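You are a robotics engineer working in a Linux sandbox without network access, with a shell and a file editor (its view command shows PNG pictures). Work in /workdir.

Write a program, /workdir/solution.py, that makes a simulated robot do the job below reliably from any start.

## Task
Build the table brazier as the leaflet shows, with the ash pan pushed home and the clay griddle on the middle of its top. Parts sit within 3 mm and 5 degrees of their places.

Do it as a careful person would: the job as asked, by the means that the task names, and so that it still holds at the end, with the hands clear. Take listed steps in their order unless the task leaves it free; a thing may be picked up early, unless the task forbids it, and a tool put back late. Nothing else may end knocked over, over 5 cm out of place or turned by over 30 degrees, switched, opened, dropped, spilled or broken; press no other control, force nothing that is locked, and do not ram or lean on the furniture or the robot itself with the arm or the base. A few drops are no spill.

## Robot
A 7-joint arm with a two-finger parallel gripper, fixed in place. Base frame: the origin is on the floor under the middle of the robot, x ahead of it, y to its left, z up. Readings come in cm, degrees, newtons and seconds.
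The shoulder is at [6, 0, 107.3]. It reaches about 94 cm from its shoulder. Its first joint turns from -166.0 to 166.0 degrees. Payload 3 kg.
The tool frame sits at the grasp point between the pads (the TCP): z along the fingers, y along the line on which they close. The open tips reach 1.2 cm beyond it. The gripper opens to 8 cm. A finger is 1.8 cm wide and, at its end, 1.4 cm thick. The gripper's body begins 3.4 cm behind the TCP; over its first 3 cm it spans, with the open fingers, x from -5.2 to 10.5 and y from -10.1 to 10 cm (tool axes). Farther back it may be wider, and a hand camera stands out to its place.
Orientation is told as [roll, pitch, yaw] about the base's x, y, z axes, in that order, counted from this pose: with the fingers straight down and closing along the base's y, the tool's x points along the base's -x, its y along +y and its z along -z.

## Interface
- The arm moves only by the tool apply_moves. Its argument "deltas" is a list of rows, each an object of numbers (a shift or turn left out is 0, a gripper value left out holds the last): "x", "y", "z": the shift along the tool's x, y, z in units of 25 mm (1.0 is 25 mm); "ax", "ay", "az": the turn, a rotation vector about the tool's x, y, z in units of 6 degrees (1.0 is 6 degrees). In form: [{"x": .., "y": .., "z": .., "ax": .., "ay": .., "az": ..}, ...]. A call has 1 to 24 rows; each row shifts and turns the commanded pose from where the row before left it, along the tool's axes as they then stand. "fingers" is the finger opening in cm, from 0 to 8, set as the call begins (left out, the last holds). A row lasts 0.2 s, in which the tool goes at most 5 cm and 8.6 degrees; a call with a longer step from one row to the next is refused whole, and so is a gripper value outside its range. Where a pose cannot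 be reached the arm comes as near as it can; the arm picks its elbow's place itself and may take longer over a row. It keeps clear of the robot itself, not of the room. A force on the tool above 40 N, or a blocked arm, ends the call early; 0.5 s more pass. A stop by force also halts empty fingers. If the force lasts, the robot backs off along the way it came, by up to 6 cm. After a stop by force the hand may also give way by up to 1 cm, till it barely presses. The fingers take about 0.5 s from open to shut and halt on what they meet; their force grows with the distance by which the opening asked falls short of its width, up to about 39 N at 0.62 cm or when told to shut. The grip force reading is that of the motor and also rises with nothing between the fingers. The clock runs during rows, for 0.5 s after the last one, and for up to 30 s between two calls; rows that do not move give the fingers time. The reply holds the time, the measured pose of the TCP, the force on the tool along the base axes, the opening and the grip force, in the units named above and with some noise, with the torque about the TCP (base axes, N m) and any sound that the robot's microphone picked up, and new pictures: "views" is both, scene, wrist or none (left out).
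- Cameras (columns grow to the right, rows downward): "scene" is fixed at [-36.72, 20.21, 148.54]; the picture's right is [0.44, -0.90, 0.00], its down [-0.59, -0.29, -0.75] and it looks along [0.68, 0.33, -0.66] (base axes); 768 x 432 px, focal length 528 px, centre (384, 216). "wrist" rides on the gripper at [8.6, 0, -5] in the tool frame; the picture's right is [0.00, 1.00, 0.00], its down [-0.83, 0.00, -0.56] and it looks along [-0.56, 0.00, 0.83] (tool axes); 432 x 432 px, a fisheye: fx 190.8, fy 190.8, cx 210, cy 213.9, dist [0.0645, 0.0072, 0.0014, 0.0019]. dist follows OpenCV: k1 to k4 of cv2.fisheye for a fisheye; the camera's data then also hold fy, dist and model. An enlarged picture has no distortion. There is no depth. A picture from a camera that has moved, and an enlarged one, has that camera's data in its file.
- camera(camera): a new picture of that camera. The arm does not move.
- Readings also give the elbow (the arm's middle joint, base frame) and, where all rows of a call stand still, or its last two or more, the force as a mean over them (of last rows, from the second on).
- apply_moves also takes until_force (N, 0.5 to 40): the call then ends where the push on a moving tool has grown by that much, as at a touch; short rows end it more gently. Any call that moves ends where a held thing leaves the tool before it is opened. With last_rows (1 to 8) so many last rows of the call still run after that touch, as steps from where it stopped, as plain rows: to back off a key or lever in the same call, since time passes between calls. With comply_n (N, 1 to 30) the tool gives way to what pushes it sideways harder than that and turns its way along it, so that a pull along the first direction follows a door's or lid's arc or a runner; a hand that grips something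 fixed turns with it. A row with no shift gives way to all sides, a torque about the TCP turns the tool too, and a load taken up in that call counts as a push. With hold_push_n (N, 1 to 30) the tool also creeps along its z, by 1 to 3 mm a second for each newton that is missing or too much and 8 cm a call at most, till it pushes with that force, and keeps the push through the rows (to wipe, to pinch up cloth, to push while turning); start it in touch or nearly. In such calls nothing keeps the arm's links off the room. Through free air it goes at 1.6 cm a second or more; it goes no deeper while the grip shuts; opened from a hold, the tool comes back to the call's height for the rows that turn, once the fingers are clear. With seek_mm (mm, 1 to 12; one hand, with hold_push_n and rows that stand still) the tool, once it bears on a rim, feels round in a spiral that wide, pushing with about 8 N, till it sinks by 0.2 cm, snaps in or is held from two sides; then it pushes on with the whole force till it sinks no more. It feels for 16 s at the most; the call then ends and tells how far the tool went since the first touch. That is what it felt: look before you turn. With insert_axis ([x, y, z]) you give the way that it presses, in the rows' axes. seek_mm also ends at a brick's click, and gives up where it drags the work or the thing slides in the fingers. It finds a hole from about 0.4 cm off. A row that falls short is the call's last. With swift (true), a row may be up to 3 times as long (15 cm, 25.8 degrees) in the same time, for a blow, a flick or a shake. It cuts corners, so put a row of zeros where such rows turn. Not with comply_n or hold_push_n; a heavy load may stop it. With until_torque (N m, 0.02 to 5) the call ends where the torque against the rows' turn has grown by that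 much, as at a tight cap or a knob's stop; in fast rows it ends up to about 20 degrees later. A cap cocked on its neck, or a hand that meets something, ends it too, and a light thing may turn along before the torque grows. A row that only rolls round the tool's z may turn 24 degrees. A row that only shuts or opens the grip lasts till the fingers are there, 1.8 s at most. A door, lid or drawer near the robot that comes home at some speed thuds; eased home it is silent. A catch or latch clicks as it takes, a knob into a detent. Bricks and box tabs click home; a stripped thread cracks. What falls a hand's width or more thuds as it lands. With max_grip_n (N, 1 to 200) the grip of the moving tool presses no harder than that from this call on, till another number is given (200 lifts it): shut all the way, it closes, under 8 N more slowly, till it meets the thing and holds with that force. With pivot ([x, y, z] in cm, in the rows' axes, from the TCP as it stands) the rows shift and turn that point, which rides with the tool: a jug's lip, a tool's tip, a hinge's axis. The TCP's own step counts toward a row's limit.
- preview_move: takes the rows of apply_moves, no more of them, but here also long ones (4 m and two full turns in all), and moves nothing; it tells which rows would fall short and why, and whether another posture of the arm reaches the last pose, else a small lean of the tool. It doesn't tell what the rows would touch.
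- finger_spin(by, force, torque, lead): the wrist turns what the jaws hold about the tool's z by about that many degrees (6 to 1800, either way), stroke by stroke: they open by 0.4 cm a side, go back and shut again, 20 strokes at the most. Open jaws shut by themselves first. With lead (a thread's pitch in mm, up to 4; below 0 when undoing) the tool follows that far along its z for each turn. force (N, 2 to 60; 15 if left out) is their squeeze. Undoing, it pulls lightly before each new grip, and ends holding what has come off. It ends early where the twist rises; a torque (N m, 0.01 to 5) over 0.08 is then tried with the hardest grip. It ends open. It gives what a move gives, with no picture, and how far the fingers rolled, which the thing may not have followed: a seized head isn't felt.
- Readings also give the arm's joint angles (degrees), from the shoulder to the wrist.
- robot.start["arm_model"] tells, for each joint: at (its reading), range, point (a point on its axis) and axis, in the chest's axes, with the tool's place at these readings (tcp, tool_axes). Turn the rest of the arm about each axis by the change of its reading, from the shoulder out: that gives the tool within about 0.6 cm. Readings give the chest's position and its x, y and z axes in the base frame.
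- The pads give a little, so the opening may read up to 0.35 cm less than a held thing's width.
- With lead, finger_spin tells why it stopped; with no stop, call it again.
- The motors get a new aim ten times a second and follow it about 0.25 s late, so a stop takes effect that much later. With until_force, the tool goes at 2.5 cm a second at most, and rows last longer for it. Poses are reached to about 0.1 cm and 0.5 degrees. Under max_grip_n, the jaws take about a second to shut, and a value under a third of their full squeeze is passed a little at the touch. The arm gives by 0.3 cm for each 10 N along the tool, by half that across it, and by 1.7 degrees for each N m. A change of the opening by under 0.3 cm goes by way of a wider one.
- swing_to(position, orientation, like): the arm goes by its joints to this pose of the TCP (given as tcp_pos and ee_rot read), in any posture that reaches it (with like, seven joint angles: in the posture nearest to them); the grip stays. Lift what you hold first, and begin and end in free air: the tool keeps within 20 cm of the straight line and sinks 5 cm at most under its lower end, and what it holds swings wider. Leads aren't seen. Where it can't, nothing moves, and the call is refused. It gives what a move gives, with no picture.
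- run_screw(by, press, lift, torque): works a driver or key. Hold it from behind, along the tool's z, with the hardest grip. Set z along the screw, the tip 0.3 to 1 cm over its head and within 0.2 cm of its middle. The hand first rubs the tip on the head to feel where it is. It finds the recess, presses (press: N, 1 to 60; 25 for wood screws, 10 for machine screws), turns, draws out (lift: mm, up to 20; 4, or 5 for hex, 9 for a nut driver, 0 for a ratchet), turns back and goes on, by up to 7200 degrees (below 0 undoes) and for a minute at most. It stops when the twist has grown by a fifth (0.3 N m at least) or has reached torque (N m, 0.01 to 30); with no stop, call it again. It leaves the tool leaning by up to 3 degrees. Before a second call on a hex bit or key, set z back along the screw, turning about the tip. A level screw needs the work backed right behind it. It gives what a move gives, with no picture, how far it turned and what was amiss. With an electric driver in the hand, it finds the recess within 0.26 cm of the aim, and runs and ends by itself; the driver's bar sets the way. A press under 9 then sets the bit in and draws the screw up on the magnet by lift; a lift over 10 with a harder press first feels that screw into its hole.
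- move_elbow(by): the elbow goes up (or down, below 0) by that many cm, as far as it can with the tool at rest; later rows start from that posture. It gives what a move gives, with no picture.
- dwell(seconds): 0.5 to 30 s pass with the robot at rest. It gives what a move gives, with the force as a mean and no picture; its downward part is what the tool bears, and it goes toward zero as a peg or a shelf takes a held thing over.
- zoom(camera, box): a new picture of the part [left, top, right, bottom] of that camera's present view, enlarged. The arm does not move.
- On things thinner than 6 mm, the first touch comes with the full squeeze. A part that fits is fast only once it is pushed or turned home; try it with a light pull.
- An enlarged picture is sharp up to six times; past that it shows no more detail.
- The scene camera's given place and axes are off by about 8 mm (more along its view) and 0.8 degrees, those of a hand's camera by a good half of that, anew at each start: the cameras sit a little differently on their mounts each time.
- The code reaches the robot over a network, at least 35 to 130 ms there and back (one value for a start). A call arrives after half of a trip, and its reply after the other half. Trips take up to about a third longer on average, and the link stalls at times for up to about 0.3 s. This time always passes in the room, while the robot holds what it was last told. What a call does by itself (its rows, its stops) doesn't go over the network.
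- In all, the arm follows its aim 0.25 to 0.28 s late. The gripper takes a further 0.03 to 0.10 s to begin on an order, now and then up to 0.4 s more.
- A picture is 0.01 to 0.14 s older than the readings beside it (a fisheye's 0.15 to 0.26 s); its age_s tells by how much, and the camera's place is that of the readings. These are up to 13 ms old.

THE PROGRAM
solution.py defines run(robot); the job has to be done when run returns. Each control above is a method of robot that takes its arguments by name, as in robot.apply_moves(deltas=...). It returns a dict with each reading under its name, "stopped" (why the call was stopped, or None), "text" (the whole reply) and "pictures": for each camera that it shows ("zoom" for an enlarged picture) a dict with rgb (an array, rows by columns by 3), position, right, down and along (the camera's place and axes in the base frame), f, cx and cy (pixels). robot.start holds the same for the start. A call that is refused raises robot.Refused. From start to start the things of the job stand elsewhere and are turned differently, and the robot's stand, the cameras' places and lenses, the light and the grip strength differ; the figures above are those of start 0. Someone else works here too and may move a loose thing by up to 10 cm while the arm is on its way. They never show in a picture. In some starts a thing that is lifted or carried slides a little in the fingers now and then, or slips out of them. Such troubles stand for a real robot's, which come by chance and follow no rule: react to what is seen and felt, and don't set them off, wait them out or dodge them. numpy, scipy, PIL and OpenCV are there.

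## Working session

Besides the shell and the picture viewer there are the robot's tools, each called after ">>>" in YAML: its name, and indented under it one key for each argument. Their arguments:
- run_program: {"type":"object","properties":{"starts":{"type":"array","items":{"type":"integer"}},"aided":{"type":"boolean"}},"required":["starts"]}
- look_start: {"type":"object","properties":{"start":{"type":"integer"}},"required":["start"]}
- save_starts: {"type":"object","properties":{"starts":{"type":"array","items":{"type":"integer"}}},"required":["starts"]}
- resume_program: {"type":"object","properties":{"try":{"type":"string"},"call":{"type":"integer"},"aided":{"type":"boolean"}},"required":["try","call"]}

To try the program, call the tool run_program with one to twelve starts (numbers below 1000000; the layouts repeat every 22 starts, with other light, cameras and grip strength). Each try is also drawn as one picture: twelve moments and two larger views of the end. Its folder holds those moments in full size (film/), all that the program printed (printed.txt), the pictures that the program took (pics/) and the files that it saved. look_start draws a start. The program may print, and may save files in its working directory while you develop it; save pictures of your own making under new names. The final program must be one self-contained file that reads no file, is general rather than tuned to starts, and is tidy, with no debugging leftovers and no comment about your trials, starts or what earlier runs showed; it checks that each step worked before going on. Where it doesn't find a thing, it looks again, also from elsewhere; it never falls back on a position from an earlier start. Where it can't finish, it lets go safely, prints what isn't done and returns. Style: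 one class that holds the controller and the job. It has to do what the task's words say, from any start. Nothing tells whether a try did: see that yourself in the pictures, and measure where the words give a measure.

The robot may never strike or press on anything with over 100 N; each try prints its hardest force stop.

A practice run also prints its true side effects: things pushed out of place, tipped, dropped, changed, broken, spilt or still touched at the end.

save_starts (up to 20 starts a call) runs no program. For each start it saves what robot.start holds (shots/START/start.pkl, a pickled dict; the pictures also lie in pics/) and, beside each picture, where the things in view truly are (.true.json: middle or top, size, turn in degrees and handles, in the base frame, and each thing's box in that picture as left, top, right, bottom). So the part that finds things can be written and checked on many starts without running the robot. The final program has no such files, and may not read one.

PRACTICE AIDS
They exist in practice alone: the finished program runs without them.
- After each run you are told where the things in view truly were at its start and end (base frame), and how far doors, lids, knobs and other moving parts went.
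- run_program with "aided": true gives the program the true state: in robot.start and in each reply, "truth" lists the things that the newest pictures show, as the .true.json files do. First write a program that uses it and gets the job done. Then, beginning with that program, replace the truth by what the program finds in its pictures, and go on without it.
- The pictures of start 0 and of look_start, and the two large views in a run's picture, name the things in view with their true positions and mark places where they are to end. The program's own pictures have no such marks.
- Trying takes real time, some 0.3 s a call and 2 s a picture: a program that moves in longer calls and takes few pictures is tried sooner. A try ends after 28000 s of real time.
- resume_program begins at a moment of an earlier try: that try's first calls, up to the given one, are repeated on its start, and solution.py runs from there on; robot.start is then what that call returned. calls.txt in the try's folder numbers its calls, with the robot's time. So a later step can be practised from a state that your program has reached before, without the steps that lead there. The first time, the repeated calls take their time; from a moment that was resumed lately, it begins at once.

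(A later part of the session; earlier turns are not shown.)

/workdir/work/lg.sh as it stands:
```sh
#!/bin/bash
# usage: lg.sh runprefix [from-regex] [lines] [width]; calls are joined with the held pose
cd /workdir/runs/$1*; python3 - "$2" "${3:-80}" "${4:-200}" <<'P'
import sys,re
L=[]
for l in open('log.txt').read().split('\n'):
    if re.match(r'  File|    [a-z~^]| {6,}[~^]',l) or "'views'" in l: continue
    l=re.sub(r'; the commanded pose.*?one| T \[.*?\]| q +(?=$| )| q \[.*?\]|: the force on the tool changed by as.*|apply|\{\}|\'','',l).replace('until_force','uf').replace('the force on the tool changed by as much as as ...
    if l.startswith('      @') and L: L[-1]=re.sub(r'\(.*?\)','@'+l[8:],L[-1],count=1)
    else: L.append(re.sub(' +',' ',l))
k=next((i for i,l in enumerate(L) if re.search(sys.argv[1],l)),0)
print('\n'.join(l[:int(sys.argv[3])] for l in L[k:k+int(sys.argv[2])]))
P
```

```bash
cd /workdir; cat src/h_move.py src/j_plan.py
```

```text
# ---------------------------------------------------------------- the job

KIT = ("pot frame", "griddle", "draught wall", "handle wall", "handle wall", "pierced wall", "rack", "grate",
       "ash pan")
TOLERANCES = {"ash pan": 0.22, "griddle": 0.2, "grate": 0.8}      # the grate is dark, and its walls keep it in place
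SEARCH_STANCES = (((26, 0, 85), (26, -70, 60), (26, 70, 60)), ((34, 0, 55), (32, -120, 70), (32, 120, 70), (36, 30, 80)))
TABLE_GUESS = 74.0
INLAND = 17.0                                  # the front wall, raised at the table's edge, could fall over it


class Builder:
    """Holds the robot and what is known of the table, and does the job."""

    def __init__(self, robot):
        self.robot, self.reply = robot, robot.start
        self.arm = arm_from(robot.start)
        self.bias = np.eye(4)
        self.lenses = {"wrist": np.eye(4), "scene": np.eye(4)}
        self.things, self.done, self.attempts = [], [], []
        self.base = self.held = self.dropped = self.ground = None
        self.table = thing("table", shift(0, -99, TABLE_GUESS))

    # ------------------------------------------------------------ moving

    def reading(self):
        pose = shift(*self.reply["tcp_pos"])
        pose[:3, :3] = Rotation.from_euler("xyz", self.reply["ee_rot"], degrees=True).as_matrix()
        return pose @ DOWN

    def tool(self):
        return self.reading() @ self.bias

    def joints(self):
        return np.radians(self.reply["joint angles"])

    def level(self):
        return self.table.pose[2, 3]

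    def others(self, *left_out):
        return [item for item in self.things if item is not self.held and all(item is not x for x in left_out)]

    def send(self, poses, **options):
        """Takes the tool through these poses, a row each. Tells whether nothing stopped it."""
        rows = []
        for before, after in zip([self.tool()] + poses, poses):
            step = inverse(before) @ after
            values = np.r_[step[:3, 3] / 2.5, np.degrees(rotation_vector(step)) / 6]
            rows.append(dict(zip(("x", "y", "z", "ax", "ay", "az"), map(float, values))))
        for first in range(0, len(rows), 24):
            self.reply = self.robot.apply_moves(deltas=rows[first:first + 24], **options)
            if self.reply["stopped"]:
                break
        if self.held:
            item = self.held
            item.pose = self.tool() @ item.in_hand
            if "left the tool" in (self.reply["stopped"] or "") or self.reply["grip_width"] < 0.3 * item.grip.width:
                self.held, self.dropped = None, item
                raise RuntimeError(f"the {item.kind} slipped out of the fingers")
        return not self.reply["stopped"]

    def glide(self, goal, pace=1.5, **options):
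        """A straight move at `pace` cm a row."""
        return self.send(between(self.tool(), goal, pace, 4 * pace if pace < 1.5 else 6), **options)

    def step(self, offset, pace=1.5, **options):
        """A straight move by an offset, with no turn."""
        return self.glide(shift(*offset) @ self.tool(), pace, **options)

    def rest(self, rows=1, **options):
        self.reply = self.robot.apply_moves(deltas=[{"x": 0.0}] * rows, **options)

    def hand_room(self, tool, opening, obstacles):
        """The least gap between the hand and the obstacles or the table, which the fingers may come close to."""
        hand, table = blocks_at(tool, hand_boxes(opening)), blocks_of([self.table])
        body = clearance(hand[:len(HAND)], np.r_[obstacles, table])
        return body if body < -3 else min(body, clearance(hand[len(HAND):], obstacles), clearance(hand[len(HAND):], table) + 0.6)

    def arm_room(self, joints, obstacles, load=None):
        """The least gap between the wrist, with the blocks of its load, and the obstacles or the table."""
        solid = np.r_[obstacles, blocks_of([self.table])]
        return min(clearance(wrist_blocks(self.arm, joints), solid) - 0.5, 4 if load is None else clearance(load, solid))

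    def ease(self, chains, openings, obstacles):
        """For chains of tool poses: how well the robot fits in at the worst of each; it does above 0.3."""
        merits = np.full(len(chains), 1.5)
        for n, opening in enumerate(np.broadcast_to(openings, len(chains))):
            for tool in chains[n][::-1]:
                if merits[n] > 0:
                    merits[n] = min(merits[n], self.hand_room(tool, opening, obstacles))
        stops = [(n, tool) for n in np.flatnonzero(merits > 0) for tool in chains[n]]
        if stops:
            owners, (joints, slack) = [n for n, _ in stops], postures(self.arm, [tool for _, tool in stops])
            np.minimum.at(merits, owners, slack / 12)
            for n, angles in zip(owners, joints):
                if merits[n] > 0:
                    merits[n] = min(merits[n], self.arm_room(angles, obstacles))
        return merits

    def load(self, tool):
        """The blocks of what the hand holds, as it sits there and as it may come to hang."""
        item = self.held
        return item and np.concatenate([blocks_at(tool @ seat, item.part.boxes)
                                        for seat in (item.in_hand, inverse(item.grip.carried))])

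    def inland(self, poses):
        """The poses, moved back so that the load does not hang near the table's edge."""
        walked, centre = lengths(poses), carry(inverse(self.tool()), middle(self.held))
        depths = np.array([carry(inverse(self.table.pose) @ pose, centre)[1] for pose in poses])
        back = np.min([INLAND - depths, 2 * walked, 0.6 * (walked[-1] - walked)], 0)
        return [shift(*max(amount, 0) * self.table.pose[:3, 1]) @ pose for amount, pose in zip(back, poses)]

    def ways(self, goal):
        """Ways to a goal (up, across by the joints, down), the lowest first: their poses and rough joint angles."""
        start = self.tool()
        outer = np.array([self.joints(), postures(self.arm, goal)[0][0]])
        low, high = sorted((start[2, 3], goal[2, 3]))
        rises = sorted(product((0, 1.5, 3, 6, 9, 13, 18, 24), (0, 5)), key=sum)
        for top, inward in [(low, 0)] + [(high + rise, inward) for rise, inward in rises]:
            ends, inner = [start, goal], outer.copy()
            for n, pose in enumerate(ends):
                lift = max(top - pose[2, 3], 0) * Z - inward * outward(self.arm, pose)
                raised = [shift(*share * lift) @ pose for share in (1, 0.75, 0.5, 0.25)]
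                angles, slack = postures(self.arm, raised, outer[n])
                if lift.any() and slack.max() > 2:
                    ends[n], inner[n] = raised[np.argmax(slack > 2)], angles[np.argmax(slack > 2)]
            across = np.linspace(*inner, int(np.degrees(np.ptp(inner, axis=0).max()) / 4) + 3)[1:-1]
            arc = [ends[0], *forward(self.arm, across)[0], ends[1]]
            slope = 1.5 * np.minimum(lengths(arc), lengths(arc[::-1])[::-1])
            arc = [shift(z=np.clip(top - pose[2, 3], 0, most)) @ pose for pose, most in zip(arc, slope)]
            up, down = [start] + between(start, ends[0], 2, 9), between(ends[1], goal, 3, 9)
            poses = up + arc[1:] + down
            joints = np.r_[np.linspace(outer[0], inner[0], len(up)), across, np.linspace(inner[1], outer[1], len(down) + 1)]
            if self.held and self.held.kind == "draught wall":
                yield self.inland(poses), joints
                if top < high + 5:
                    continue
            yield poses, joints

    def route(self, goal):
        """The first way to a goal that keeps clear, or else the least bad one, and its merit."""
        obstacles, best = blocks_of(self.others()), (-9, None)
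        for poses, seeds in self.ways(goal):
            joints, slack = postures(self.arm, poses, seeds)
            gaps = [min(self.hand_room(pose, self.reply["grip_width"], obstacles), self.arm_room(angles, obstacles, self.load(pose)))
                    for pose, angles in zip(poses, joints)]
            wanted = [min(min(gaps[end], 0.6) + aside(pose, poses[end]) / 4 for end in (0, -1)) for pose in poses]
            lacking = np.maximum(np.minimum(wanted, 2) - gaps, 0)
            merit = -lacking.max() - lacking.sum() / 30 - 0.7 * np.any(slack[3:] < 0)
            best = max(best, (merit, poses), key=lambda way: way[0])
            if merit > -0.25:
                break
        return best

    def travel(self, goal, **options):
        merit, poses = self.route(goal)
        if merit < -3:
            raise RuntimeError("there is no free way for the arm")
        if merit < -0.8:
            options["until_force"] = 5
        if not self.send(paced(poses, *((2.5, 6) if self.held else (4, 8))), **options):
            raise RuntimeError(f"the arm was stopped on its way ({self.reply['stopped']})")
        distance, angle = gap(self.tool(), goal)
        if distance > 1.5 or angle > 4:
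            raise RuntimeError("the arm did not arrive")

    # ------------------------------------------------------------ planning

    def holds(self, item, poses, grips):
        """For each pose of an item and each grip, how well the hand comes to it. What was tried before counts less."""
        chains = [[pose @ last for last in grip.scoop[-1:]] + approach(grip, pose) for pose in poses for grip in grips]
        merits = self.ease(chains, [grip.opening for grip in grips] * len(poses), blocks_of(self.others(item)))
        for attempt in self.attempts:
            merits -= 0.55 * np.array([np.abs((chain[-1] - attempt) * (5, 5, 5, 1)).max() < 0.8 for chain in chains])
        tall = blocks_of([other for other in self.others(item) if other.kind != "rack"])
        for n, (pose, grip) in enumerate(product(poses, grips)):
            if merits[n] > 0 and grip.scoop:
                raised = blocks_at(pose @ grip.scoop[-1] @ inverse(grip.carried), item.part.boxes)
                merits[n] = min(merits[n], 1 + 3 * clearance(raised, tall))
        return merits.reshape(len(poses), len(grips))

    def fittings(self, item, places):
        """The grips on an item, each with one of these places and how well it brings the item there."""
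        grips = [Record(**vars(grip), place=place @ twin)
                 for grip in grips_for(item) for place in places for twin in SYMMETRY[item.kind]]
        chains = np.array([[pose @ grip.carried for pose in way_home(item.kind, self.base.pose @ grip.place, grip.short)]
                           for grip in grips])
        _, firsts, alike = np.unique(chains.round(3), axis=0, return_index=True, return_inverse=True)
        merits = self.ease(chains[firsts], [grips[n].release for n in firsts], blocks_of(self.others(item)))
        for grip, merit in zip(grips, merits[alike.ravel()]):
            grip.merit = merit
        return grips

    def best_grip(self, item, grips, need):
        """The best of these grips among those that reach the item where it is, or None."""
        ranked = [(min(merit, grip.merit) + (merit + grip.merit) / 10 - grip.cost
                   - gap(item.pose, self.base.pose @ grip.place)[1] / 900, grip)
                  for grip, merit in zip(grips, self.holds(item, [item.pose], grips)[0]) if merit > need]
        return max(ranked, key=lambda option: option[0])[1] if ranked else None

    def borne(self, item, pose):
        """Would the table, or the rack or the base if the item rests on that, bear it in this pose?"""
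        centre = carry(pose @ inverse(item.pose), middle(item))
        if lowest(blocks_at(pose, item.part.boxes)) > self.level() + 0.6:
            if self.on_base(item):
                return np.abs(carry(inverse(self.base.pose), centre)[:2]).max() < 6
            return any(np.all(np.abs(carry(inverse(rack.pose), centre)[:2]) < (5.8, 4.6 if lies_flat(item) else 9))
                       for rack in self.things if rack.kind == "rack")
        return (cv2.pointPolygonTest(self.ground, tuple(centre[:2]), True) > 3
                or item.fallen and abs(carry(inverse(self.base.pose), centre)[0]) < 42
                and 2 < carry(inverse(self.table.pose), centre)[1] < 12)

    def free(self, item, poses, margin):
        """Those of the poses in which an item is borne and clear of all else."""
        obstacles = blocks_of(self.others(item))
        return [pose for pose in poses
                if self.borne(item, pose) and clearance(blocks_at(pose, item.part.boxes), obstacles) > margin]

    def slide_for(self, item, grips, need, leans):
        """The shortest slide that brings an item within reach of one of the grips: a press and a shift, or None."""
        obstacles = blocks_of(self.others(item))
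        if leans:
            ways, steps = [sign * unit(np.cross(item.pose[:3, 1], Z)) for sign in (1, -1)], np.arange(2, 5.1, 0.5)
            presses = [shove for way in ways for shove in shoves_for(item, way)]
        else:
            ways, steps = [self.base.pose[:3, :3] @ turn(Z, angle)[:3, 0] for angle in range(0, 360, 15)], np.arange(2, 27, 2)
            presses = presses_for(item, outward(self.arm, item.pose), heading(self.base.pose[:3, 0]))
        for press, merit in zip(presses, self.holds(item, [np.eye(4)], presses)[0]):
            press.merit = min(merit, 1) - press.cost if merit > need else -9
        presses = sorted((press for press in presses if press.merit > -9), key=lambda press: -press.merit)[:80]
        margin, best = min(0.8, clearance(blocks_of([item]), obstacles)) - 0.2, (-9, None)
        grips = list({grip.pose.tobytes(): grip for grip in grips}.values())
        costs = np.array([grip.cost for grip in grips]) - min(grip.cost for grip in grips)
        for length in steps if presses else ():
            poses = [shift(*length * way) @ item.pose for way in ways]
            kept = [bool(self.free(item, [pose], margin - 0.2 * leans)) for pose in poses]
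            ways, poses = list(compress(ways, kept)), list(compress(poses, kept))
            if not ways or best[0] > 1.2 - length / 20:
                break
            merits = self.holds(item, poses, grips)
            merits = np.where(merits > need, np.minimum(merits, 1.2) - costs / 2, -9).max(1)
            for n in np.argsort(-merits)[:4]:
                if merits[n] - length / 20 > best[0] + 0.01:
                    fitting = [press for press in presses if press.way is None or press.way is ways[n]]
                    chains = [[shift(*part * length * ways[n]) @ press.pose for part in (1, 0.66, 0.33)] for press in fitting]
                    usable = np.flatnonzero(self.ease(chains, 0, obstacles) > need)
                    if len(usable):
                        best = merits[n] - length / 20, (fitting[usable[0]], length * ways[n])
        return best[1]

    def resting_places(self, item):
        """Poses in which an item can be put down: a wall flat on the rack, all else on the table."""
        if item.kind.endswith("wall"):
            flat = shift(z=RACK_TOP + SHEET + 0.05) @ turn(X, 90 * np.sign(item.pose[2, 1])) @ shift(z=-WALL_HEIGHT / 2)
            return self.free(item, [rack.pose @ shift(x, y) @ turn(Z, yaw) @ flat for rack in self.things if rack.kind == "rack"
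                                    for x in (0, 2.8, -2.8, 5.5, -5.5) for y in (0, 4.4, -4.4) for yaw in range(0, 360, 45)], 0)
        rest = RESTS[item.kind][0][0]
        return self.free(item, [self.base.pose @ shift(x, y) @ turn(Z, yaw) @ rest for x in range(-40, 51, 3)
                                for y in range(-20, 31, 3) for yaw in range(0, 360, 30)], 1.2)

    def stopover_for(self, item, grips, need):
        """A grip and a pose at which to put an item down, so that one of these grips reaches it; or None."""
        firsts = by_the_notch(item) if item.kind.endswith("wall") else grips_for(item)
        firsts = [grip for grip, merit in zip(firsts, self.holds(item, [item.pose], firsts)[0]) if merit > need]
        poses = self.resting_places(item) if firsts else []
        poses.sort(key=lambda pose: np.linalg.norm(pose[:2, 3] - item.pose[:2, 3]) + gap(pose, item.pose)[1] / 20)
        best = None
        for batch in (poses[n:n + 30] for n in range(0, len(poses), 30)):
            for pose, later in zip(batch, self.holds(item, batch, grips).max(1)):
                if later > (best[0] if best else need):
                    merits = self.holds(item, [pose], firsts)[0]
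                    n = np.argmax(np.minimum(merits, 1) - [grip.cost / 2 for grip in firsts] - 9 * (merits < need))
                    if min(later, merits[n]) > (best[0] if best else need):
                        best = min(later, merits[n]), firsts[n], pose
            if best and best[0] > 0.9:
                break
        return best and best[1:]
```

```bash
cd /workdir; cat src/i_look.py; cat work/make.py; cat work/sm.sh
```

```text
    # ------------------------------------------------------------ looking

    def view_of(self, picture, name):
        seat = shift(*picture["position"])
        seat[:3, :3] = Rotation.from_matrix(np.c_[picture["right"], picture["down"], picture["along"]]).as_matrix()
        if name == "wrist":
            self.bias = inverse(self.reading()) @ seat @ inverse(CAMERA_MOUNT)
        boxes = hand_boxes(self.reply["grip_width"])
        return Record(rgb=cv2.GaussianBlur(picture["rgb"].astype(np.float32), (0, 0), 0.7), name=name, seat=seat,
                      f=picture["f"], cx=picture["cx"], cy=picture["cy"], dist=picture.get("dist"),
                      cone=np.cos(np.radians(61)), camera=seat @ self.lenses[name],
                      hand=(self.tool(), np.delete(boxes, [3, 4], 0) if name == "wrist" else boxes))

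    def enlarge(self, view, points):
        """An enlargement round these points, as a list of one view or none."""
        local = carry(inverse(view.camera), points)
        pixels = project(view, local)
        pixels = pixels[in_picture(view, local, pixels, 0)]
        if len(pixels) < 2:
            return []
        size = np.array(view.rgb.shape[1::-1])
        half = np.clip(np.ptp(pixels, axis=0).max() / 2 + 10, 36, 160)
        centre = np.clip((pixels.min(0) + pixels.max(0)) / 2, half, size - half)
        box = [int(value) for value in np.r_[centre - half, centre + half]]
        return [self.view_of(self.robot.zoom(camera=view.name, box=box)["pictures"]["zoom"], view.name)]

    def look(self, *targets):
        """The hand camera's view, and an enlargement of each set of points."""
        self.rest(views="wrist")
        view = self.view_of(self.reply["pictures"]["wrist"], "wrist")
        return [view] + [close for points in targets for close in self.enlarge(view, points)]

    def stance(self, target, distance, azimuth, elevation):
        """The tool pose from which the hand camera sees a point well clear of the fingers."""
        bearing = heading(target - self.arm.points[0]) + azimuth
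        return (shift(*target) @ turn(Z, bearing) @ turn(Y, elevation - 65) @ DOWN @ turn(Y, -25)
                @ shift(z=-distance) @ turn(Y, 25) @ shift(*-CAMERA_MOUNT[:3, 3]))

    def look_round(self, target, stances, *targets):
        """Views of a point from those of the stances that the arm can take."""
        views = []
        for stance in stances:
            pose = self.stance(target, *stance)
            if self.ease([[pose]], 8, blocks_of(self.others()))[0] > 0.7:
                self.travel(pose)
                views += self.look(*targets)
        return views

    def find_base(self):
        scene = self.robot.start["pictures"]["scene"]
        aim = scene["position"] + np.multiply(scene["along"], (TABLE_GUESS - scene["position"][2]) / scene["along"][2])
        shoulder = shift(*self.arm.points[0])
        for swing, radius in ((0, 50), (-25, 55), (25, 45), (-55, 50), (55, 50)):
            self.travel(shoulder @ turn(Z, heading(aim - shoulder[:3, 3]) + swing) @ shift(radius, 0, 5) @ DOWN, fingers=8.0)
            views = self.look()
            base = search(views, "base", np.r_[self.tool()[:2, 3], TABLE_GUESS], 28, [])
            if base and base.score > SURE["base"]:
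                return base, views
        raise RuntimeError("the base is nowhere to be seen")

    def calibrate(self):
        """Measures the base, and with it how the cameras sit. Gives the views that it took."""
        self.base, views = self.find_base()
        base = self.base
        leaflet = thing("leaflet", base.pose @ LEAFLET)
        self.things = [base, leaflet]
        stances = ((23, 80, 62), (22, 0, 85), (26, 0, 48), (23, -80, 62))
        views += self.look_round(carry(base.pose, (0, 0, 7)), stances, points_of(base))
        base.pose, lens = fit(views[1:], base.part, base.pose, (2, 2, 2, 0, 0, 10), ROUGH + FINE, [],
                              lens_freedom=(0.5, 0.5, 0.5, 1, 1, 1))
        self.lenses["wrist"] = lens
        for view in views:
            view.camera = view.seat @ lens
        if support(views[1:], base.part, base.pose, [])[0] < SURE["base"]:
            raise RuntimeError("the base could not be measured")
        self.table = table_edge([view for view in views[1:] if view.dist is not None], base, screens_of([base]))
        leaflet.pose, _ = fit(views, leaflet.part, base.pose @ LEAFLET, (2, 2, 0.1, 3, 0.1, 3), (2.5, 2) + ROUGH,
                              screens_of([base]))
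        return views

    def missing(self):
        kinds = list(KIT)
        for kind in self.done + [item.kind for item in self.things]:
            if kind in kinds:
                kinds.remove(kind)
        return kinds

    def spot(self, views, centre, radius, strictness):
        """Adds those of the missing parts that the views show."""
        wide = [view for view in views if view.dist is not None]
        for kind in self.missing():
            item = search(wide, kind, centre, radius, self.others())
            if item and item.score > strictness * convincing(item):
                self.things.append(item)

    def survey(self, views):
        """Looks over the table until the whole kit is found."""
        rounds = ((((20, 2), (30, -45, 75)), ((32, 8), (34, 0, 60)), ((20, 4), (31, 45, 68))),
                  (((-20, 3), (32, 0, 75)), ((18, -3), (26, 0, 88)), ((36, 0), (30, -30, 72)), ((22, 12), (30, 20, 65))),
                  (((-22, 8), (28, 40, 65)), ((0, 12), (27, -60, 75)), ((20, -4), (27, -70, 60)), ((38, 0), (28, 40, 65))))
        for spots, strictness in zip(rounds, (1, 0.9, 0.7)):
            if self.missing():
                for (x, y), stance in spots:
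                    views = views + self.look_round(carry(self.base.pose, (x, y, 0)), [stance])
                self.spot(views, carry(self.base.pose, (10, 3, 0)), 45, strictness)

    def viewpoint(self, item, tried):
        """The stance that shows most of an item, and from a side that was not yet tried."""
        target, points = middle(item), points_of(item)[::7]
        options = [self.stance(target, distance, azimuth, elevation) for distance in (20, 26)
                   for azimuth in range(-90, 91, 30) for elevation in (45, 60, 75)]
        merits = np.minimum(self.ease([[pose] for pose in options], 8, blocks_of(self.others())), 1.4)
        for n, pose in enumerate(options):
            eye = carry(pose, CAMERA_MOUNT[:3, 3])
            seen = 1 - hidden(points, eye, screens_of(self.others(item))).mean()
            fresh = min([np.linalg.norm(unit(eye - target) - unit(old - target)) for old in tried] + [0.6])
            facing = min(abs(unit(eye - target) @ item.pose[:3, 1]), 0.4) if item.kind.endswith("wall") else 0
            merits[n] += 3 * (seen + fresh + facing) - np.linalg.norm(eye - target) / 20 - 9 * (merits[n] < 0.6)
        return options[int(np.argmax(merits))]

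    def remeasure(self, item, views, radius=0):
        """Corrects an item's pose from fresh views, searching this far round it too. Tells whether it was found."""
        others = self.others(item)
        screens, guesses = screens_of(others), [item]
        if item.kind == "grate" and not item.placed:
            guesses += [thing(item.kind, item.pose @ slot, item.fallen) for slot in NEXT_SLOTS[1:]]
        if radius:
            guesses += filter(None, [search(views, item.kind, np.r_[middle(item)[:2], self.level()], radius, others)])
        fits = [settled(views, guess, ROUGH[2:] + FINE[3:], screens) for guess in guesses]
        fits[0] = rocked(views, fits[0], screens)
        found = max(fits, key=lambda fitted: fitted.score + 0.04 * (fitted is fits[0]))
        latest = settled([view for view in views if np.array_equal(view.seat, views[-1].seat)], found, (), screens)
        faint = 0.4 if item.kind == "pierced wall" and not item.fallen else 0.8
        if found.score < convincing(found) or latest.count > 40 and latest.score < faint * convincing(found):
            return False
        become(item, found)
        return True

    def locate(self, item, place):
        """Looks at an item and corrects its pose. Gives the views.

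        What has fallen, or was put on the base and seems out of place, is looked at from a second side.
        """
        views, tried = [], []
        for _ in range(4):
            before = middle(item)
            self.travel(self.viewpoint(item, tried))
            views += self.look(points_of(item))
            tried.append(views[-1].camera[:3, 3])
            if item.placed:
                self.follow_base(views)
            if item.fallen and len(tried) < 2:
                continue
            if not self.remeasure(item, views, 0 if item.placed and len(tried) < 2 else 14):
                views = views[-2:]
            elif np.linalg.norm(middle(item) - before) > 4:
                tried = []
            elif len(tried) > 1 or not item.placed or self.offset(item, place) > 1.5 or self.at_home(item, place):
                return views
        self.dropped = item
        raise RuntimeError(f"the {item.kind} is not where it was")

    def find_again(self):
        """Looks round for the item that has fallen or is lost, however it may lie now, and at what it may have moved."""
        item, self.dropped = self.dropped, None
        self.things, views = self.others(item), []
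        centre = np.r_[middle(item)[:2], self.level()]
        for stances, radius in zip(SEARCH_STANCES, (14, 24)):
            views += self.look_round(centre + 5 * Z, stances)
            self.follow_base(views)
            others = self.others()
            found = [search(views, item.kind, centre, radius, others), search_fallen(views, item.kind, centre, radius, others)]
            for place in (place for kind, place in STEPS[len(self.done):][:2] if kind == item.kind):
                pose = self.base.pose @ place @ shift(y=-PAN_SHORT * (item.kind == "ash pan"))
                found.append(settled(views, thing(item.kind, pose, placed=True), ROUGH[1:] + FINE[3:], screens_of(others)))
            found = [fitted for fitted in found if fitted and lowest(blocks_of([fitted])) > self.level() - 1]
            best = max(found, key=lambda fitted: fitted.score - 0.05 * fitted.fallen, default=None)
            if best and best.score > convincing(best) + 0.1 * (radius < 20):
                self.things.append(best)
                break
        for other in self.others(self.base, best):
            if np.linalg.norm(middle(other) - centre) < 24 and other.kind in KIT:
                self.remeasure(other, views)

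    def from_afar(self, item):
        """The fixed camera's view of an item, trued up on the base, as a list of one view or none."""
        base = self.base
        whole = self.view_of(self.robot.start["pictures"]["scene"], "scene")
        points = np.r_[points_of(item), points_of(base)]
        views = self.enlarge(whole, np.r_[points + 2 * Z, points - 2 * Z])
        views = [view for view in views if true_up(view, base, screens_of(self.things, base))]
        for view in views:
            self.lenses["scene"] = inverse(view.seat) @ view.camera
        return views

    def follow_base(self, views):
        """Corrects the pose of the base, and of all that is built on it."""
        base, screens = self.base, screens_of(self.things, self.base)
        latest = [view for view in views if view.dist is not None][-1:]
        pose, _ = fit(views, base.part, base.pose, (0.3, 0.3, 0.03, 0, 0, 1), ROUGH[3:] + FINE[3:], screens)
        share, count = support(latest, base.part, pose, screens)
        if share < 0.4 and count > 150:
            rough = [fit(latest, base.part, base.pose @ shift(x, y), FLAT, (2.5, 2) + ROUGH + FINE[4:], screens)[0]
                     for x, y in product(np.arange(-9, 10, 3), repeat=2)]
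            shares = [support(latest, base.part, guess, screens)[0] for guess in rough]
            if max(shares) > max(share + 0.15, 0.45):
                pose = rough[np.argmax(shares)]
        moved = pose @ inverse(base.pose)
        for item in self.things:
            if item.placed or item is base:
                item.pose = moved @ item.pose

    def sight(self, over_base=True):
        """Measures how the held item sits in the fingers, and the base in the same pictures."""
        item, tool = self.held, self.tool()
        posts = points_of(self.base)[self.base.part.points[:, 2] > POST_TOP - 0.2]
        views = self.look(np.r_[points_of(item), posts]) if over_base else self.look()
        tool = self.tool()
        item.pose = tool @ item.in_hand
        if over_base:
            self.follow_base(views)
            views += self.from_afar(item)
        item.pose = in_fingers(views, item, tool @ shift(z=PAD), screens_of(self.things, item))
        item.in_hand = inverse(tool) @ item.pose
        return views

import sys,glob,pickle,base64
src=''.join(open(f).read() for f in sorted(glob.glob('/workdir/src/*.py')))
a=sys.argv[1:]
if 'final' not in a:
    src+=open('/workdir/work/debug.py').read()
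    for x in a:
        if x.endswith('.py'): src+=open(x).read()
        if ':' in x:
            run,call=x.split(':')
            st=pickle.load(open(f'/workdir/runs/{run}/state{call}.pkl','rb'))
            from dev import load
            st['arm']=vars(load('a','e')['arm_from'](pickle.load(open('/workdir/shots/0/start.pkl','rb'))))
            src=src.replace('self.arm = arm_from(robot.start)','self.arm = None')
            src+=f'RESUME=({call},{base64.b64encode(pickle.dumps(st))!r})\n'
open('/workdir/solution.py','w').write(src)
compile(src,'s','exec');print(len(src.split('\n')),'lines')
#!/bin/bash
# summary of runs
for p in "$@"; do for d in /workdir/runs/$p*; do echo "== $(basename $d) $(tail -1 $d/printed.txt)"; python3 - $d <<'P'
import sys,re
out=[];n=0
for l in open(sys.argv[1]+'/log.txt'):
    m=re.match(r' +#(\d+)',l)
    if m: n=int(m[1])
    if l.startswith('INSTALL'): out.append('| '+l[8:].split(' call')[0].split()[0][:5]+'@%s'%l.split('call ')[1].split()[0])
    elif l.startswith('TAKE'): out.append('T')
    elif l.startswith('SWEEP'): out.append('w'+l.split()[1][0])
    elif l.startswith('SLIDE'): out.append('slide')
    elif l.startswith('SIGHT'): out.append('s')
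    elif l.startswith('SPOT') and '[]' not in l: out.append('spot'+l[l.index('['):].strip())
    elif l.startswith('REMEASURE') and 'False' in l: out.append('lost')
    elif l.startswith('RAISE'): out.append('<%d %s>'%(n,l[9:].strip()))
    elif l.startswith('   route'): out.append('route'+l.split()[1])
    elif re.match(r'\w*Error|\w*Refused',l): out.append(l.strip()[:200])
    if m and re.search('thud|above 40|blocked',l): out.append('!%d'%n)
print(' '.join(out)[:900])
P
done; done
```

```bash
cd /workdir; cat work/debug.py | head -120; work/lg.sh 038_start304 'INSTALL handle' 70 190
```

```text
# ================================================================ development only
import pickle, time, traceback, os, warnings; warnings.simplefilter("ignore", UserWarning)
_LOG = open('log.txt', 'w'); _N = [0]; _CALLS = [0]; _B = [None]
def _log(*a): print(*a, file=_LOG, flush=True)
def _rel(P, ref=None):
    if ref is None: ref = _B[0].base.pose if _B[0].base else np.eye(4)
    D = inverse(ref) @ P
    return '(%.2f %.2f %.2f | %.1f %.1f %.1f)' % (*D[:3, 3], *Rotation.from_matrix(D[:3, :3]).as_euler('xyz', degrees=True))
def _overlay(v, things):
    im = np.clip(v.rgb[..., ::-1], 0, 255).astype(np.uint8).copy()
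    im = cv2.resize(im, None, fx=1.5, fy=1.5, interpolation=cv2.INTER_CUBIC)
    for o in things:
        m = match(v, v.camera, o.part, o.pose, screens_of(things, o), 0.1)
        if m is None: continue
        hit = (m.clear > 0.12) & (np.abs(m.offsets) < np.maximum(1.1, 0.06 * m.scale))
        for p, h in zip(m.pixels, hit): cv2.circle(im, tuple(np.round(((p + .5) * 1.5 - .5) * 8).astype(int)), 8, (0, 255, 0) if h else (255, 0, 255), -1, cv2.LINE_AA, 3)
    return im
def _save(label, views, things):
    ims = [_overlay(v, things) for v in views[-6:]]
    if not ims: return
    h = max(i.shape[0] for i in ims)
    _N[0] += 1; name = 'd%03d_%s' % (_N[0], label.replace(' ', '_'))
    cv2.imwrite(name + '.jpg', np.hstack([np.pad(i, ((0, h - i.shape[0]), (0, 0), (0, 0))) for i in ims]))
    pickle.dump(([dict(vars(v), rgb=np.round(v.rgb).astype(np.uint8)) for v in views], _state(_B[0])), open(name + '.pkl', 'wb'))
    return name
def _state(b):
    return dict(lenses=b.lenses, bias=b.bias, things=[{k: (vars(v) if isinstance(v, Record) else v) for k, v in vars(t).items() if k != 'part'} for t in b.things],
                held=[t is b.held for t in b.things], dropped=[t is b.dropped for t in b.things], rest={k: v for k, v in vars(b).items() if k not in ('robot', 'reply', 'arm', 'bias', 'lenses', 'things', 'base', 'held', 'dropped', 'scene', 'calibrate', 'survey', 'table', '_truth') and not callable(v)}, table=b.table.pose)
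class _Robot:
    def __init__(s, r): s.r = r; s.start = r.start; s.Refused = r.Refused
    def __getattr__(s, n):
        def f(**k):
            r = getattr(s.r, n)(**k); _CALLS[0] += 1
            if n not in ('zoom', 'camera', 'preview_move'):
                T = shift(*r['tcp_pos']); T[:3, :3] = Rotation.from_euler('xyz', r['ee_rot'], degrees=True).as_matrix()
                _log('   #%d t%.1f %s%s %s' % (_CALLS[0], r['t'], n[:5], len(k.get('deltas', '')), {a: (round(v, 2) if isinstance(v, float) else v) for a, v in k.items() if a != 'deltas'}), _rel(T), 'F', r.get('mean force', r['ft_force']), 'T', r['wrist_torque'], 'w', r['grip_width'], r['grasp_force'],
                     'q', np.round(r['joint angles']).astype(int).tolist() if len(k.get('deltas', '')) > 6 else '', r['stopped'] or '',
                     ' '.join(l for l in r['text'].split('\n') if any(w in l for w in ('reach', 'sound', 'heard', 'thud', 'click', 'short'))))
            if r.get('truth'): _B[0]._truth = r['truth']
            return r
        return f
def _truth_of(kind):
    return [(t['centre'], t['yaw'], t['tilt']) for t in getattr(_B[0], '_truth', []) if kind in t['name']]
def _err(it):
    T = _truth_of(it.kind)
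    if not T: return ''
    c, yaw, tilt = min(T, key=lambda t: np.linalg.norm(middle(it) - t[0]))
    return 'err %s tilt %.0f/%d' % ((middle(it) - c).round(1), slant(it.pose[:3, 2]), tilt)
def _wrap(name, before=None, after=None):
    f = getattr(Builder, name, None)
    if f is None: return
    def g(self, *a, **k):
        ctx = before(self, *a, **k) if before else None
        try: r = f(self, *a, **k)
        except RuntimeError as e:
            if not getattr(e, 'told', 0): _log('RAISE in', name, e); e.told = 1
            raise
        if after: after(self, ctx, r, *a, **k)
        return r
    setattr(Builder, name, g)
_VIEWS = [[]]
_wrap('look', after=lambda s, c, r, *a, **k: _VIEWS.__setitem__(0, r))
_wrap('calibrate', after=lambda s, c, r: _log('CAL', _rel(s.base.pose, np.eye(4)), 'lens', _rel(s.lenses['wrist'], np.eye(4)), 'table', _rel(s.table.pose)))
_wrap('spot', after=lambda s, c, r, views, *a: _log('SPOT', _save('spot', [v for v in views if v.dist is not None], s.things), 'missing', s.missing(), *['\n     %s %.2f %s' % (t.kind, getattr(t, 'score', 0), _rel(t.pose)) for t in s.things]))
_wrap('remeasure', before=lambda s, it, v, *a, **k: it.pose, after=lambda s, c, r, it, v, *a, **k: _log('REMEASURE', it.kind, r, _rel(it.pose), 'change', _rel(it.pose, c), _err(it), _save('re_' + it.kind, v, s.things)))
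def _sight(s, c, r, *a, **k):
    it = s.held
    _log('SIGHT', it.kind, 'base', _rel(s.base.pose, c[1]), 'item', _rel(it.pose), 'from grip', _rel(it.in_hand @ it.grip.carried, np.eye(4)), ['%.2f/%d' % support([v], it.part, it.pose, screens_of(s.things, it), True) for v in r], _err(it), _save('sight_' + it.kind, r, s.things))
_wrap('sight', before=lambda s, *a, **k: (s.held.in_hand, s.base.pose), after=_sight)
_wrap('follow_base', before=lambda s, *a: s.base.pose, after=lambda s, c, r, v: _log('   BASE', _rel(s.base.pose, c), '%.2f/%d' % support(v, s.base.part, s.base.pose, screens_of(s.things, s.base))))
_wrap('slide', before=lambda s, it, press, off, *a: _log('SLIDE', it.kind, _rel(press.pose @ DOWN), (off @ s.base.pose[:3, :3]).round(1), 'shove' * (press.way is not None)))
_ALL = [[]]
_wrap('look_round', after=lambda s, c, r, *a, **k: _ALL[0].extend(r))
def _again(s):
    _log('AGAIN call', _CALLS[0]); pickle.dump(_state(s), open('state%d.pkl' % _CALLS[0], 'wb')); _ALL[0] = []; return s.dropped
_wrap('find_again', before=_again, after=lambda s, c, r: _log('FOUND', *['%s %.2f %s fallen %s placed %s %s' % (t.kind, t.score, _rel(t.pose), t.fallen, t.placed, _err(t)) for t in s.things[-1:] if t.kind == c.kind and hasattr(t, 'score')], _save('again', _ALL[0], s.things)))
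_wrap('glide', after=lambda s, c, r, *a, **k: _log('      @', _rel(s.held.pose)) if s.held else None)
_wrap('sweep', after=lambda s, c, r, *a: _log('SWEEP', r, _rel(s.held.pose)))
_wrap('route', after=lambda s, c, r, *a: _log('   route %.1f %d' % (r[0], len(r[1]))) if r[0] < -0.2 else None)
_wrap('take', before=lambda s, it, grip, *a: _log('TAKE', it.kind, _rel(grip.carried @ DOWN, np.eye(4)), 'open', grip.opening, 'scoop %.0f short %.1f' % (gap(grip.pose, grip.carried)[1], grip.short)))
def _install(s, it, *a, **k):
    _log('INSTALL', getattr(it, 'kind', it), 'call', _CALLS[0], 'cpu %.0f' % time.process_time()); pickle.dump(_state(s), open('state%d.pkl' % _CALLS[0], 'wb'))
_wrap('install', before=_install)
def _round(s, *a, **k):
    _log('ROUND call', _CALLS[0]); pickle.dump(_state(s), open('state%d.pkl' % _CALLS[0], 'wb'))
_wrap('choose', before=_round)
for _n in ('push_home', 'put_down', 'travel', 'enter', 'sink', 'let_go', 'locate', 'advance'): _wrap(_n)
_print = print
def print(*a, **k):
    if k or a[0].__class__ is str and a[0].startswith(('calls', 'Not done')): _print(*a, **k)
    else: _log('PRINT', *a)
def run(robot):
    b = _B[0] = Builder(_Robot(robot)); t0 = time.time()
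    try:
        if RESUME:
            import base64
            st = pickle.loads(base64.b64decode(RESUME[1])); _CALLS[0] = RESUME[0] + 1
            b.lenses, b.bias = st['lenses'], st['bias']; vars(b).update(st['rest']); b.arm = Record(**st['arm'])
            b.things = [Record(part=(FALLEN if t.get('fallen') else SHAPES)[t['kind']], **{k: (Record(**v) if isinstance(v, dict) else v) for k, v in t.items()}) for t in st['things']]
            for t in b.things: t.fallen = getattr(t, 'fallen', False)
            b.dropped = next((t for t, d in zip(b.things, st.get('dropped', [hasattr(t, 'origin') for t in b.things])) if d), None)
            b.base = b.things[0]; b.table.pose = st.get('table', b.base.pose @ shift(y=-18.9))
            for t in b.things: t.pose[:3, :3] = Rotation.from_matrix(t.pose[:3, :3]).as_matrix()
            if 'done' not in st['rest']:
                n = sum(t.placed for t in b.things); b.things = [t for t in b.things if not t.placed]; b.done = [k for k, _ in STEPS[:n]]
            for k, p in STEPS[:len(b.done)]: b.base.part = joined(b.base.part, SHAPES[k], p)
            b.calibrate = lambda *a: []
            b.robot.start = dict(b.robot.start, pictures=robot.camera(camera='scene')['pictures'])
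        EXPERIMENT(b)
    except Exception:
        traceback.print_exc(file=_LOG); _print(traceback.format_exc()[-100:])
    print('calls', _CALLS[0], 't', b.reply['t'], 'real %.0f cpu %.0f' % (time.time() - t0, time.process_time()))
def EXPERIMENT(b): b.build()
RESUME = None
INSTALL handle wall call 68 cpu 48
ROUND call 68
 #69 t136.3 7 (16.54 -6.62 17.98 | 0.1 -19.9 47.7) F [0.2, 0.1, 0.4] w 1.32 0.0 
REMEASURE handle wall True (19.36 -3.99 0.82 | 0.9 -0.0 -0.1) change (-0.02 -0.02 -0.00 | 0.3 -0.0 0.1) err [-0. -0.1 -0. ] tilt 1/2 d008_re_handle_wall
TAKE handle wall (0.00 -0.00 8.30 | 0.0 -0.0 180.0) open 1.3 scoop 0 short 0.0
 #72 t144.8 18 {fingers: 1.3} (19.37 -4.15 14.98 | -1.1 0.3 -179.6) F [-0.8, 0.0, 0.7] w 1.32 0.1 
REMEASURE handle wall True (19.39 -3.88 0.82 | 1.5 0.0 -0.3) change (0.03 0.11 -0.01 | 0.6 0.0 -0.2) err [ 0. -0. -0.1] tilt 2/2 d009_re_handle_wall
 #75 t148.2 3 {uf: 6} (19.34 -4.12 11.48 | -1.3 -0.2 179.9) F [0.2, 0.0, 0.7] w 1.32 0.1
 #76 t150.0 6 {uf: 5} (19.45 -4.04 9.26 | -1.2 -0.2 179.8) F [0.9, -0.9, -0.2] w 1.32 0.1
 #77 t151.7 4 {fingers: 0.0} (19.46 -4.02 9.28 | -1.3 -0.2 179.6) F [-0.03, 0.36, -0.18] w 0.25 37.6
 #78 t153.7 7 {uf: 15} @(19.33 -3.95 3.75 | 1.3 0.0 -0.5) F [-0.2, -0.1, -2.5] w 0.25 38.2 
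 #79 t159.0 21 (6.60 -0.04 20.72 | -0.1 -0.1 90.1) F [1.0, 0.7, -3.5] w 0.25 38.2 
 BASE (0.03 -0.01 0.01 | 0.0 0.0 -0.1) 0.75/1032
SIGHT handle wall base (0.03 -0.01 0.01 | 0.0 0.0 -0.1) item (6.64 -0.02 12.17 | 0.1 -0.1 -90.0) from grip (-0.09 -0.04 0.18 | 0.0 0.1 0.0) [0.78/156, 0.75/156, 0.60/174] err [ 0.1 -0.1 -0.1
 #83 t163.6 3 {uf: 6} @(6.67 0.02 11.27 | 0.1 -0.1 -90.0) F [-1.1, 0.7, -2.4] w 0.25 37.9
 #84 t164.5 1 {uf: 6} @(6.67 0.01 11.27 | 0.1 -0.1 -90.0) F [-0.3, -0.4, -2.1] w 0.25 38.1
 #85 t165.3 1 {uf: 6} @(6.61 -0.06 11.32 | 0.1 -0.1 -90.0) F [0.7, -0.2, -2.2] w 0.25 38.2
 #86 t168.8 14 {uf: 3} @(6.54 -0.06 10.25 | 0.2 -0.1 -89.9) F [0.6, 0.2, -2.7] w 0.25 38.5 
 #87 t170.8 7 {uf: 4} @(6.59 -0.08 9.33 | 0.1 -0.1 -90.0) F [0.0, 0.8, -1.4] w 0.25 38.3 
 #88 t175.1 18 {uf: 6} @(6.54 0.06 2.38 | 0.1 -0.1 -89.9) F [0.4, 0.9, -1.4] w 0.25 38.2 
 #89 t177.6 11 {uf: 4} @(6.60 -0.06 1.77 | 0.1 -0.1 -90.0) F [0.3, -0.5, -2.2] w 0.25 38.0 STOP 9
 #90 t179.0 3 {fingers: 1.3} (6.53 -0.06 10.26 | -0.0 -0.1 90.0) F [0.0, -0.01, -0.29] w 1.32 0.1
 #91 t181.9 5 {uf: 10} (6.52 0.08 16.08 | -0.0 -0.1 90.0) F [0.0, -0.2, 0.9] w 1.32 0.0
ROUND call 91
 #92 t186.3 17 (6.02 0.48 19.48 | -0.1 -4.6 -31.7) F [0.0, -0.3, 0.7] w 1.32 0.0 
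 BASE (-0.05 0.01 0.01 | 0.0 0.0 0.2) 0.91/696
REMEASURE handle wall True (6.56 -0.08 1.91 | 0.3 0.0 -90.0) change (0.08 -0.04 0.11 | 0.3 0.0 -0.0) err [-0.1 -0.2 0.1] tilt 0/0 d011_re_handle_wall
INSTALL handle wall call 94 cpu 55
ROUND call 94
 #95 t189.5 6 (0.31 15.00 14.28 | -0.2 -5.4 -22.3) F [0.7, -0.5, 0.3] w 1.32 0.1
REMEASURE handle wall True (2.26 10.26 2.45 | 104.9 -0.2 -167.2) change (-0.05 0.05 0.01 | -0.3 0.0 0.3) err [-0. -0. -0.1] tilt 105/105 d012_re_handle_wall
SLIDE handle wall (0.71 17.55 3.93 | 0.0 20.0 -90.0) [-0.5 -1.9 -0. ] 
 #98 t201.9 24 {fingers: 0.0} (0.77 16.69 14.39 | -11.5 -1.9 164.2) F [0.5, 0.4, 0.8] w 0.0 27.2 
 #99 t205.5 15 {fingers: 0.0} (0.76 17.34 10.05 | 0.1 20.1 -89.9) F [-0.3, -0.5, -0.3] w 0.0 27.6 
REMEASURE handle wall True (2.24 10.26 2.46 | 104.7 -0.3 -167.3) change (0.02 0.01 -0.00 | -0.2 -0.0 0.1) err [-0. -0. -0.1] tilt 105/105 d013_re_handle_wall
 #102 t209.6 7 {uf: 5} (0.72 17.77 4.71 | 0.1 20.0 -90.0) F [0.3, -0.5, 0.0] w 0.0 27.3 
 #103 t212.3 11 {uf: 4} (0.68 17.86 3.99 | 0.1 20.0 -90.0) F [-0.2, 0.3, 0.4] w 0.0 27.0 STOP 10
 #104 t214.2 6 (0.74 17.92 3.88 | 0.2 20.2 -89.9) F [-3.1, -2.3, 8.2] w 0.0 27.0
 #105 t215.8 5 {uf: 15} (0.38 16.10 3.97 | 0.2 20.3 -89.9) F [0.6, 0.6, 8.5] w 0.0 27.1
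 #106 t218.1 5 {uf: 10} (0.28 15.90 7.46 | 0.0 20.0 -90.0) F [-0.2, -0.1, -0.9] w 0.0 27.1
ROUND call 106
 #107 t224.0 24 (0.53 14.38 14.44 | -3.2 -6.3 99.3) F [-0.3, -0.9, 0.0] w 0.0 27.5 
 #108 t227.9 16 (0.02 13.27 14.37 | 0.1 -5.1 -22.9) F [-0.7, 0.1, -0.2] w 0.0 27.5 
REMEASURE handle wall True (2.02 8.57 2.45 | 105.2 -0.1 -166.3) change (-0.16 0.02 0.10 | 0.5 1.0 -0.5) err [-0. -0.1 -0.1] tilt 105/105 d014_re_handle_wall
SLIDE handle wall (0.36 15.83 3.90 | 0.0 20.0 -90.0) [-5.8 1.6 0. ] 
 #111 t239.5 24 {fingers: 0.0} (0.55 14.87 14.46 | -11.2 -2.1 164.3) F [-0.3, 0.4, -0.2] w 0.0 27.8 
 #112 t243.2 15 {fingers: 0.0} (0.25 15.83 10.08 | 0.0 20.0 -89.9) F [-0.5, -0.4, -0.1] w 0.0 27.9 
REMEASURE handle wall True (2.02 8.57 2.46 | 105.1 -0.2 -166.3) change (-0.01 0.01 0.00 | -0.1 -0.0 0.1) err [-0. -0. -0.1] tilt 105/105 d015_re_handle_wall
 #115 t247.2 7 {uf: 5} (0.45 15.98 4.48 | -0.1 20.0 -90.0) F [-0.3, 1.1, -0.5] w 0.0 27.8 
 #116 t249.6 11 {uf: 4} (0.45 15.92 4.00 | 0.0 20.0 -90.0) F [0.0, -0.9, 0.8] w 0.0 27.3 STOP 9
 #117 t251.4 6 (0.46 15.93 3.99 | 0.0 20.1 -90.0) F [-2.1, -2.4, 8.9] w 0.0 27.5
 #118 t254.3 16 {uf: 15} (-2.52 16.81 3.99 | 0.4 20.3 -90.0) F [-0.7, -0.4, 1.7] w 0.0 27.3 STOP 11
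 #119 t256.5 5 {uf: 10} (-2.36 16.75 7.81 | 0.3 20.3 -90.0) F [-0.6, 0.1, -0.3] w 0.0 27.4
ROUND call 119
 #120 t262.4 24 (-2.56 15.39 14.63 | -3.2 -6.4 95.8) F [0.0, 1.1, -0.3] w 0.0 27.8 
 #121 t266.0 15 (-3.11 14.30 14.68 | 0.1 -5.1 -20.4) F [-0.4, -0.1, -0.7] w 0.0 27.7 
REMEASURE handle wall True (-0.42 9.59 2.44 | 105.0 -0.1 -162.9) change (-0.55 -0.02 0.01 | -0.1 3.3 -0.9) err [-0. -0.1 -0.1] tilt 105/105 d016_re_handle_wall
SLIDE handle wall (-2.48 16.74 3.91 | 0.0 20.0 -90.0) [-1.9 0.5 0. ] 
 #124 t278.8 24 {fingers: 0.0} (-2.35 15.88 14.61 | -11.5 -1.5 165.5) F [-0.8, 0.0, -0.2] w 0.0 27.4 
 #125 t282.4 15 {fingers: 0.0} (-2.48 16.88 9.78 | -0.1 19.8 -90.0) F [-0.4, -0.3, 0.4] w 0.0 27.4 
REMEASURE handle wall True (-0.42 9.60 2.45 | 104.9 -0.2 -163.0) change (-0.00 0.01 0.00 | -0.1 -0.0 0.1) err [-0. -0.1 -0.1] tilt 105/105 d017_re_handle_wall
 #128 t286.4 7 {uf: 5} (-2.53 16.70 4.67 | 0.2 20.2 -89.9) F [-0.7, 0.3, -0.1] w 0.0 27.4 
 #129 t289.1 11 {uf: 4} (-2.56 16.79 4.00 | 0.1 20.1 -89.9) F [0.5, -0.7, 0.1] w 0.0 27.9 STOP 10
 #130 t290.9 6 (-2.55 16.78 3.99 | 0.2 20.4 -89.9) F [-0.9, 1.6, 7.1] w 0.0 27.5
 #131 t292.2 6 {uf: 15} (-2.65 16.85 4.00 | 0.4 20.2 -90.0) F [-0.1, -0.8, 1.1] w 0.0 27.7 STOP 3
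 #132 t294.5 5 {uf: 10} (-2.61 16.78 8.05 | 0.4 20.3 -90.0) F [-0.5, -0.4, 0.6] w 0.0 27.4
ROUND call 132
 #133 t300.5 24 (-2.40 15.41 14.49 | -3.2 -6.0 95.7) F [-0.2, 0.2, -0.6] w 0.0 27.5 
 #134 t304.2 15 (-2.79 14.47 14.42 | -0.2 -4.9 -20.3) F [0.5, 0.4, 0.4] w 0.0 27.2 
REMEASURE handle wall True (-0.52 9.69 2.44 | 105.0 -0.1 -162.8) change (-0.00 0.00 0.02 | 0.0 0.1 -0.2) err [-0. -0.1 -0.1] tilt 105/105 d018_re_handle_wall
```

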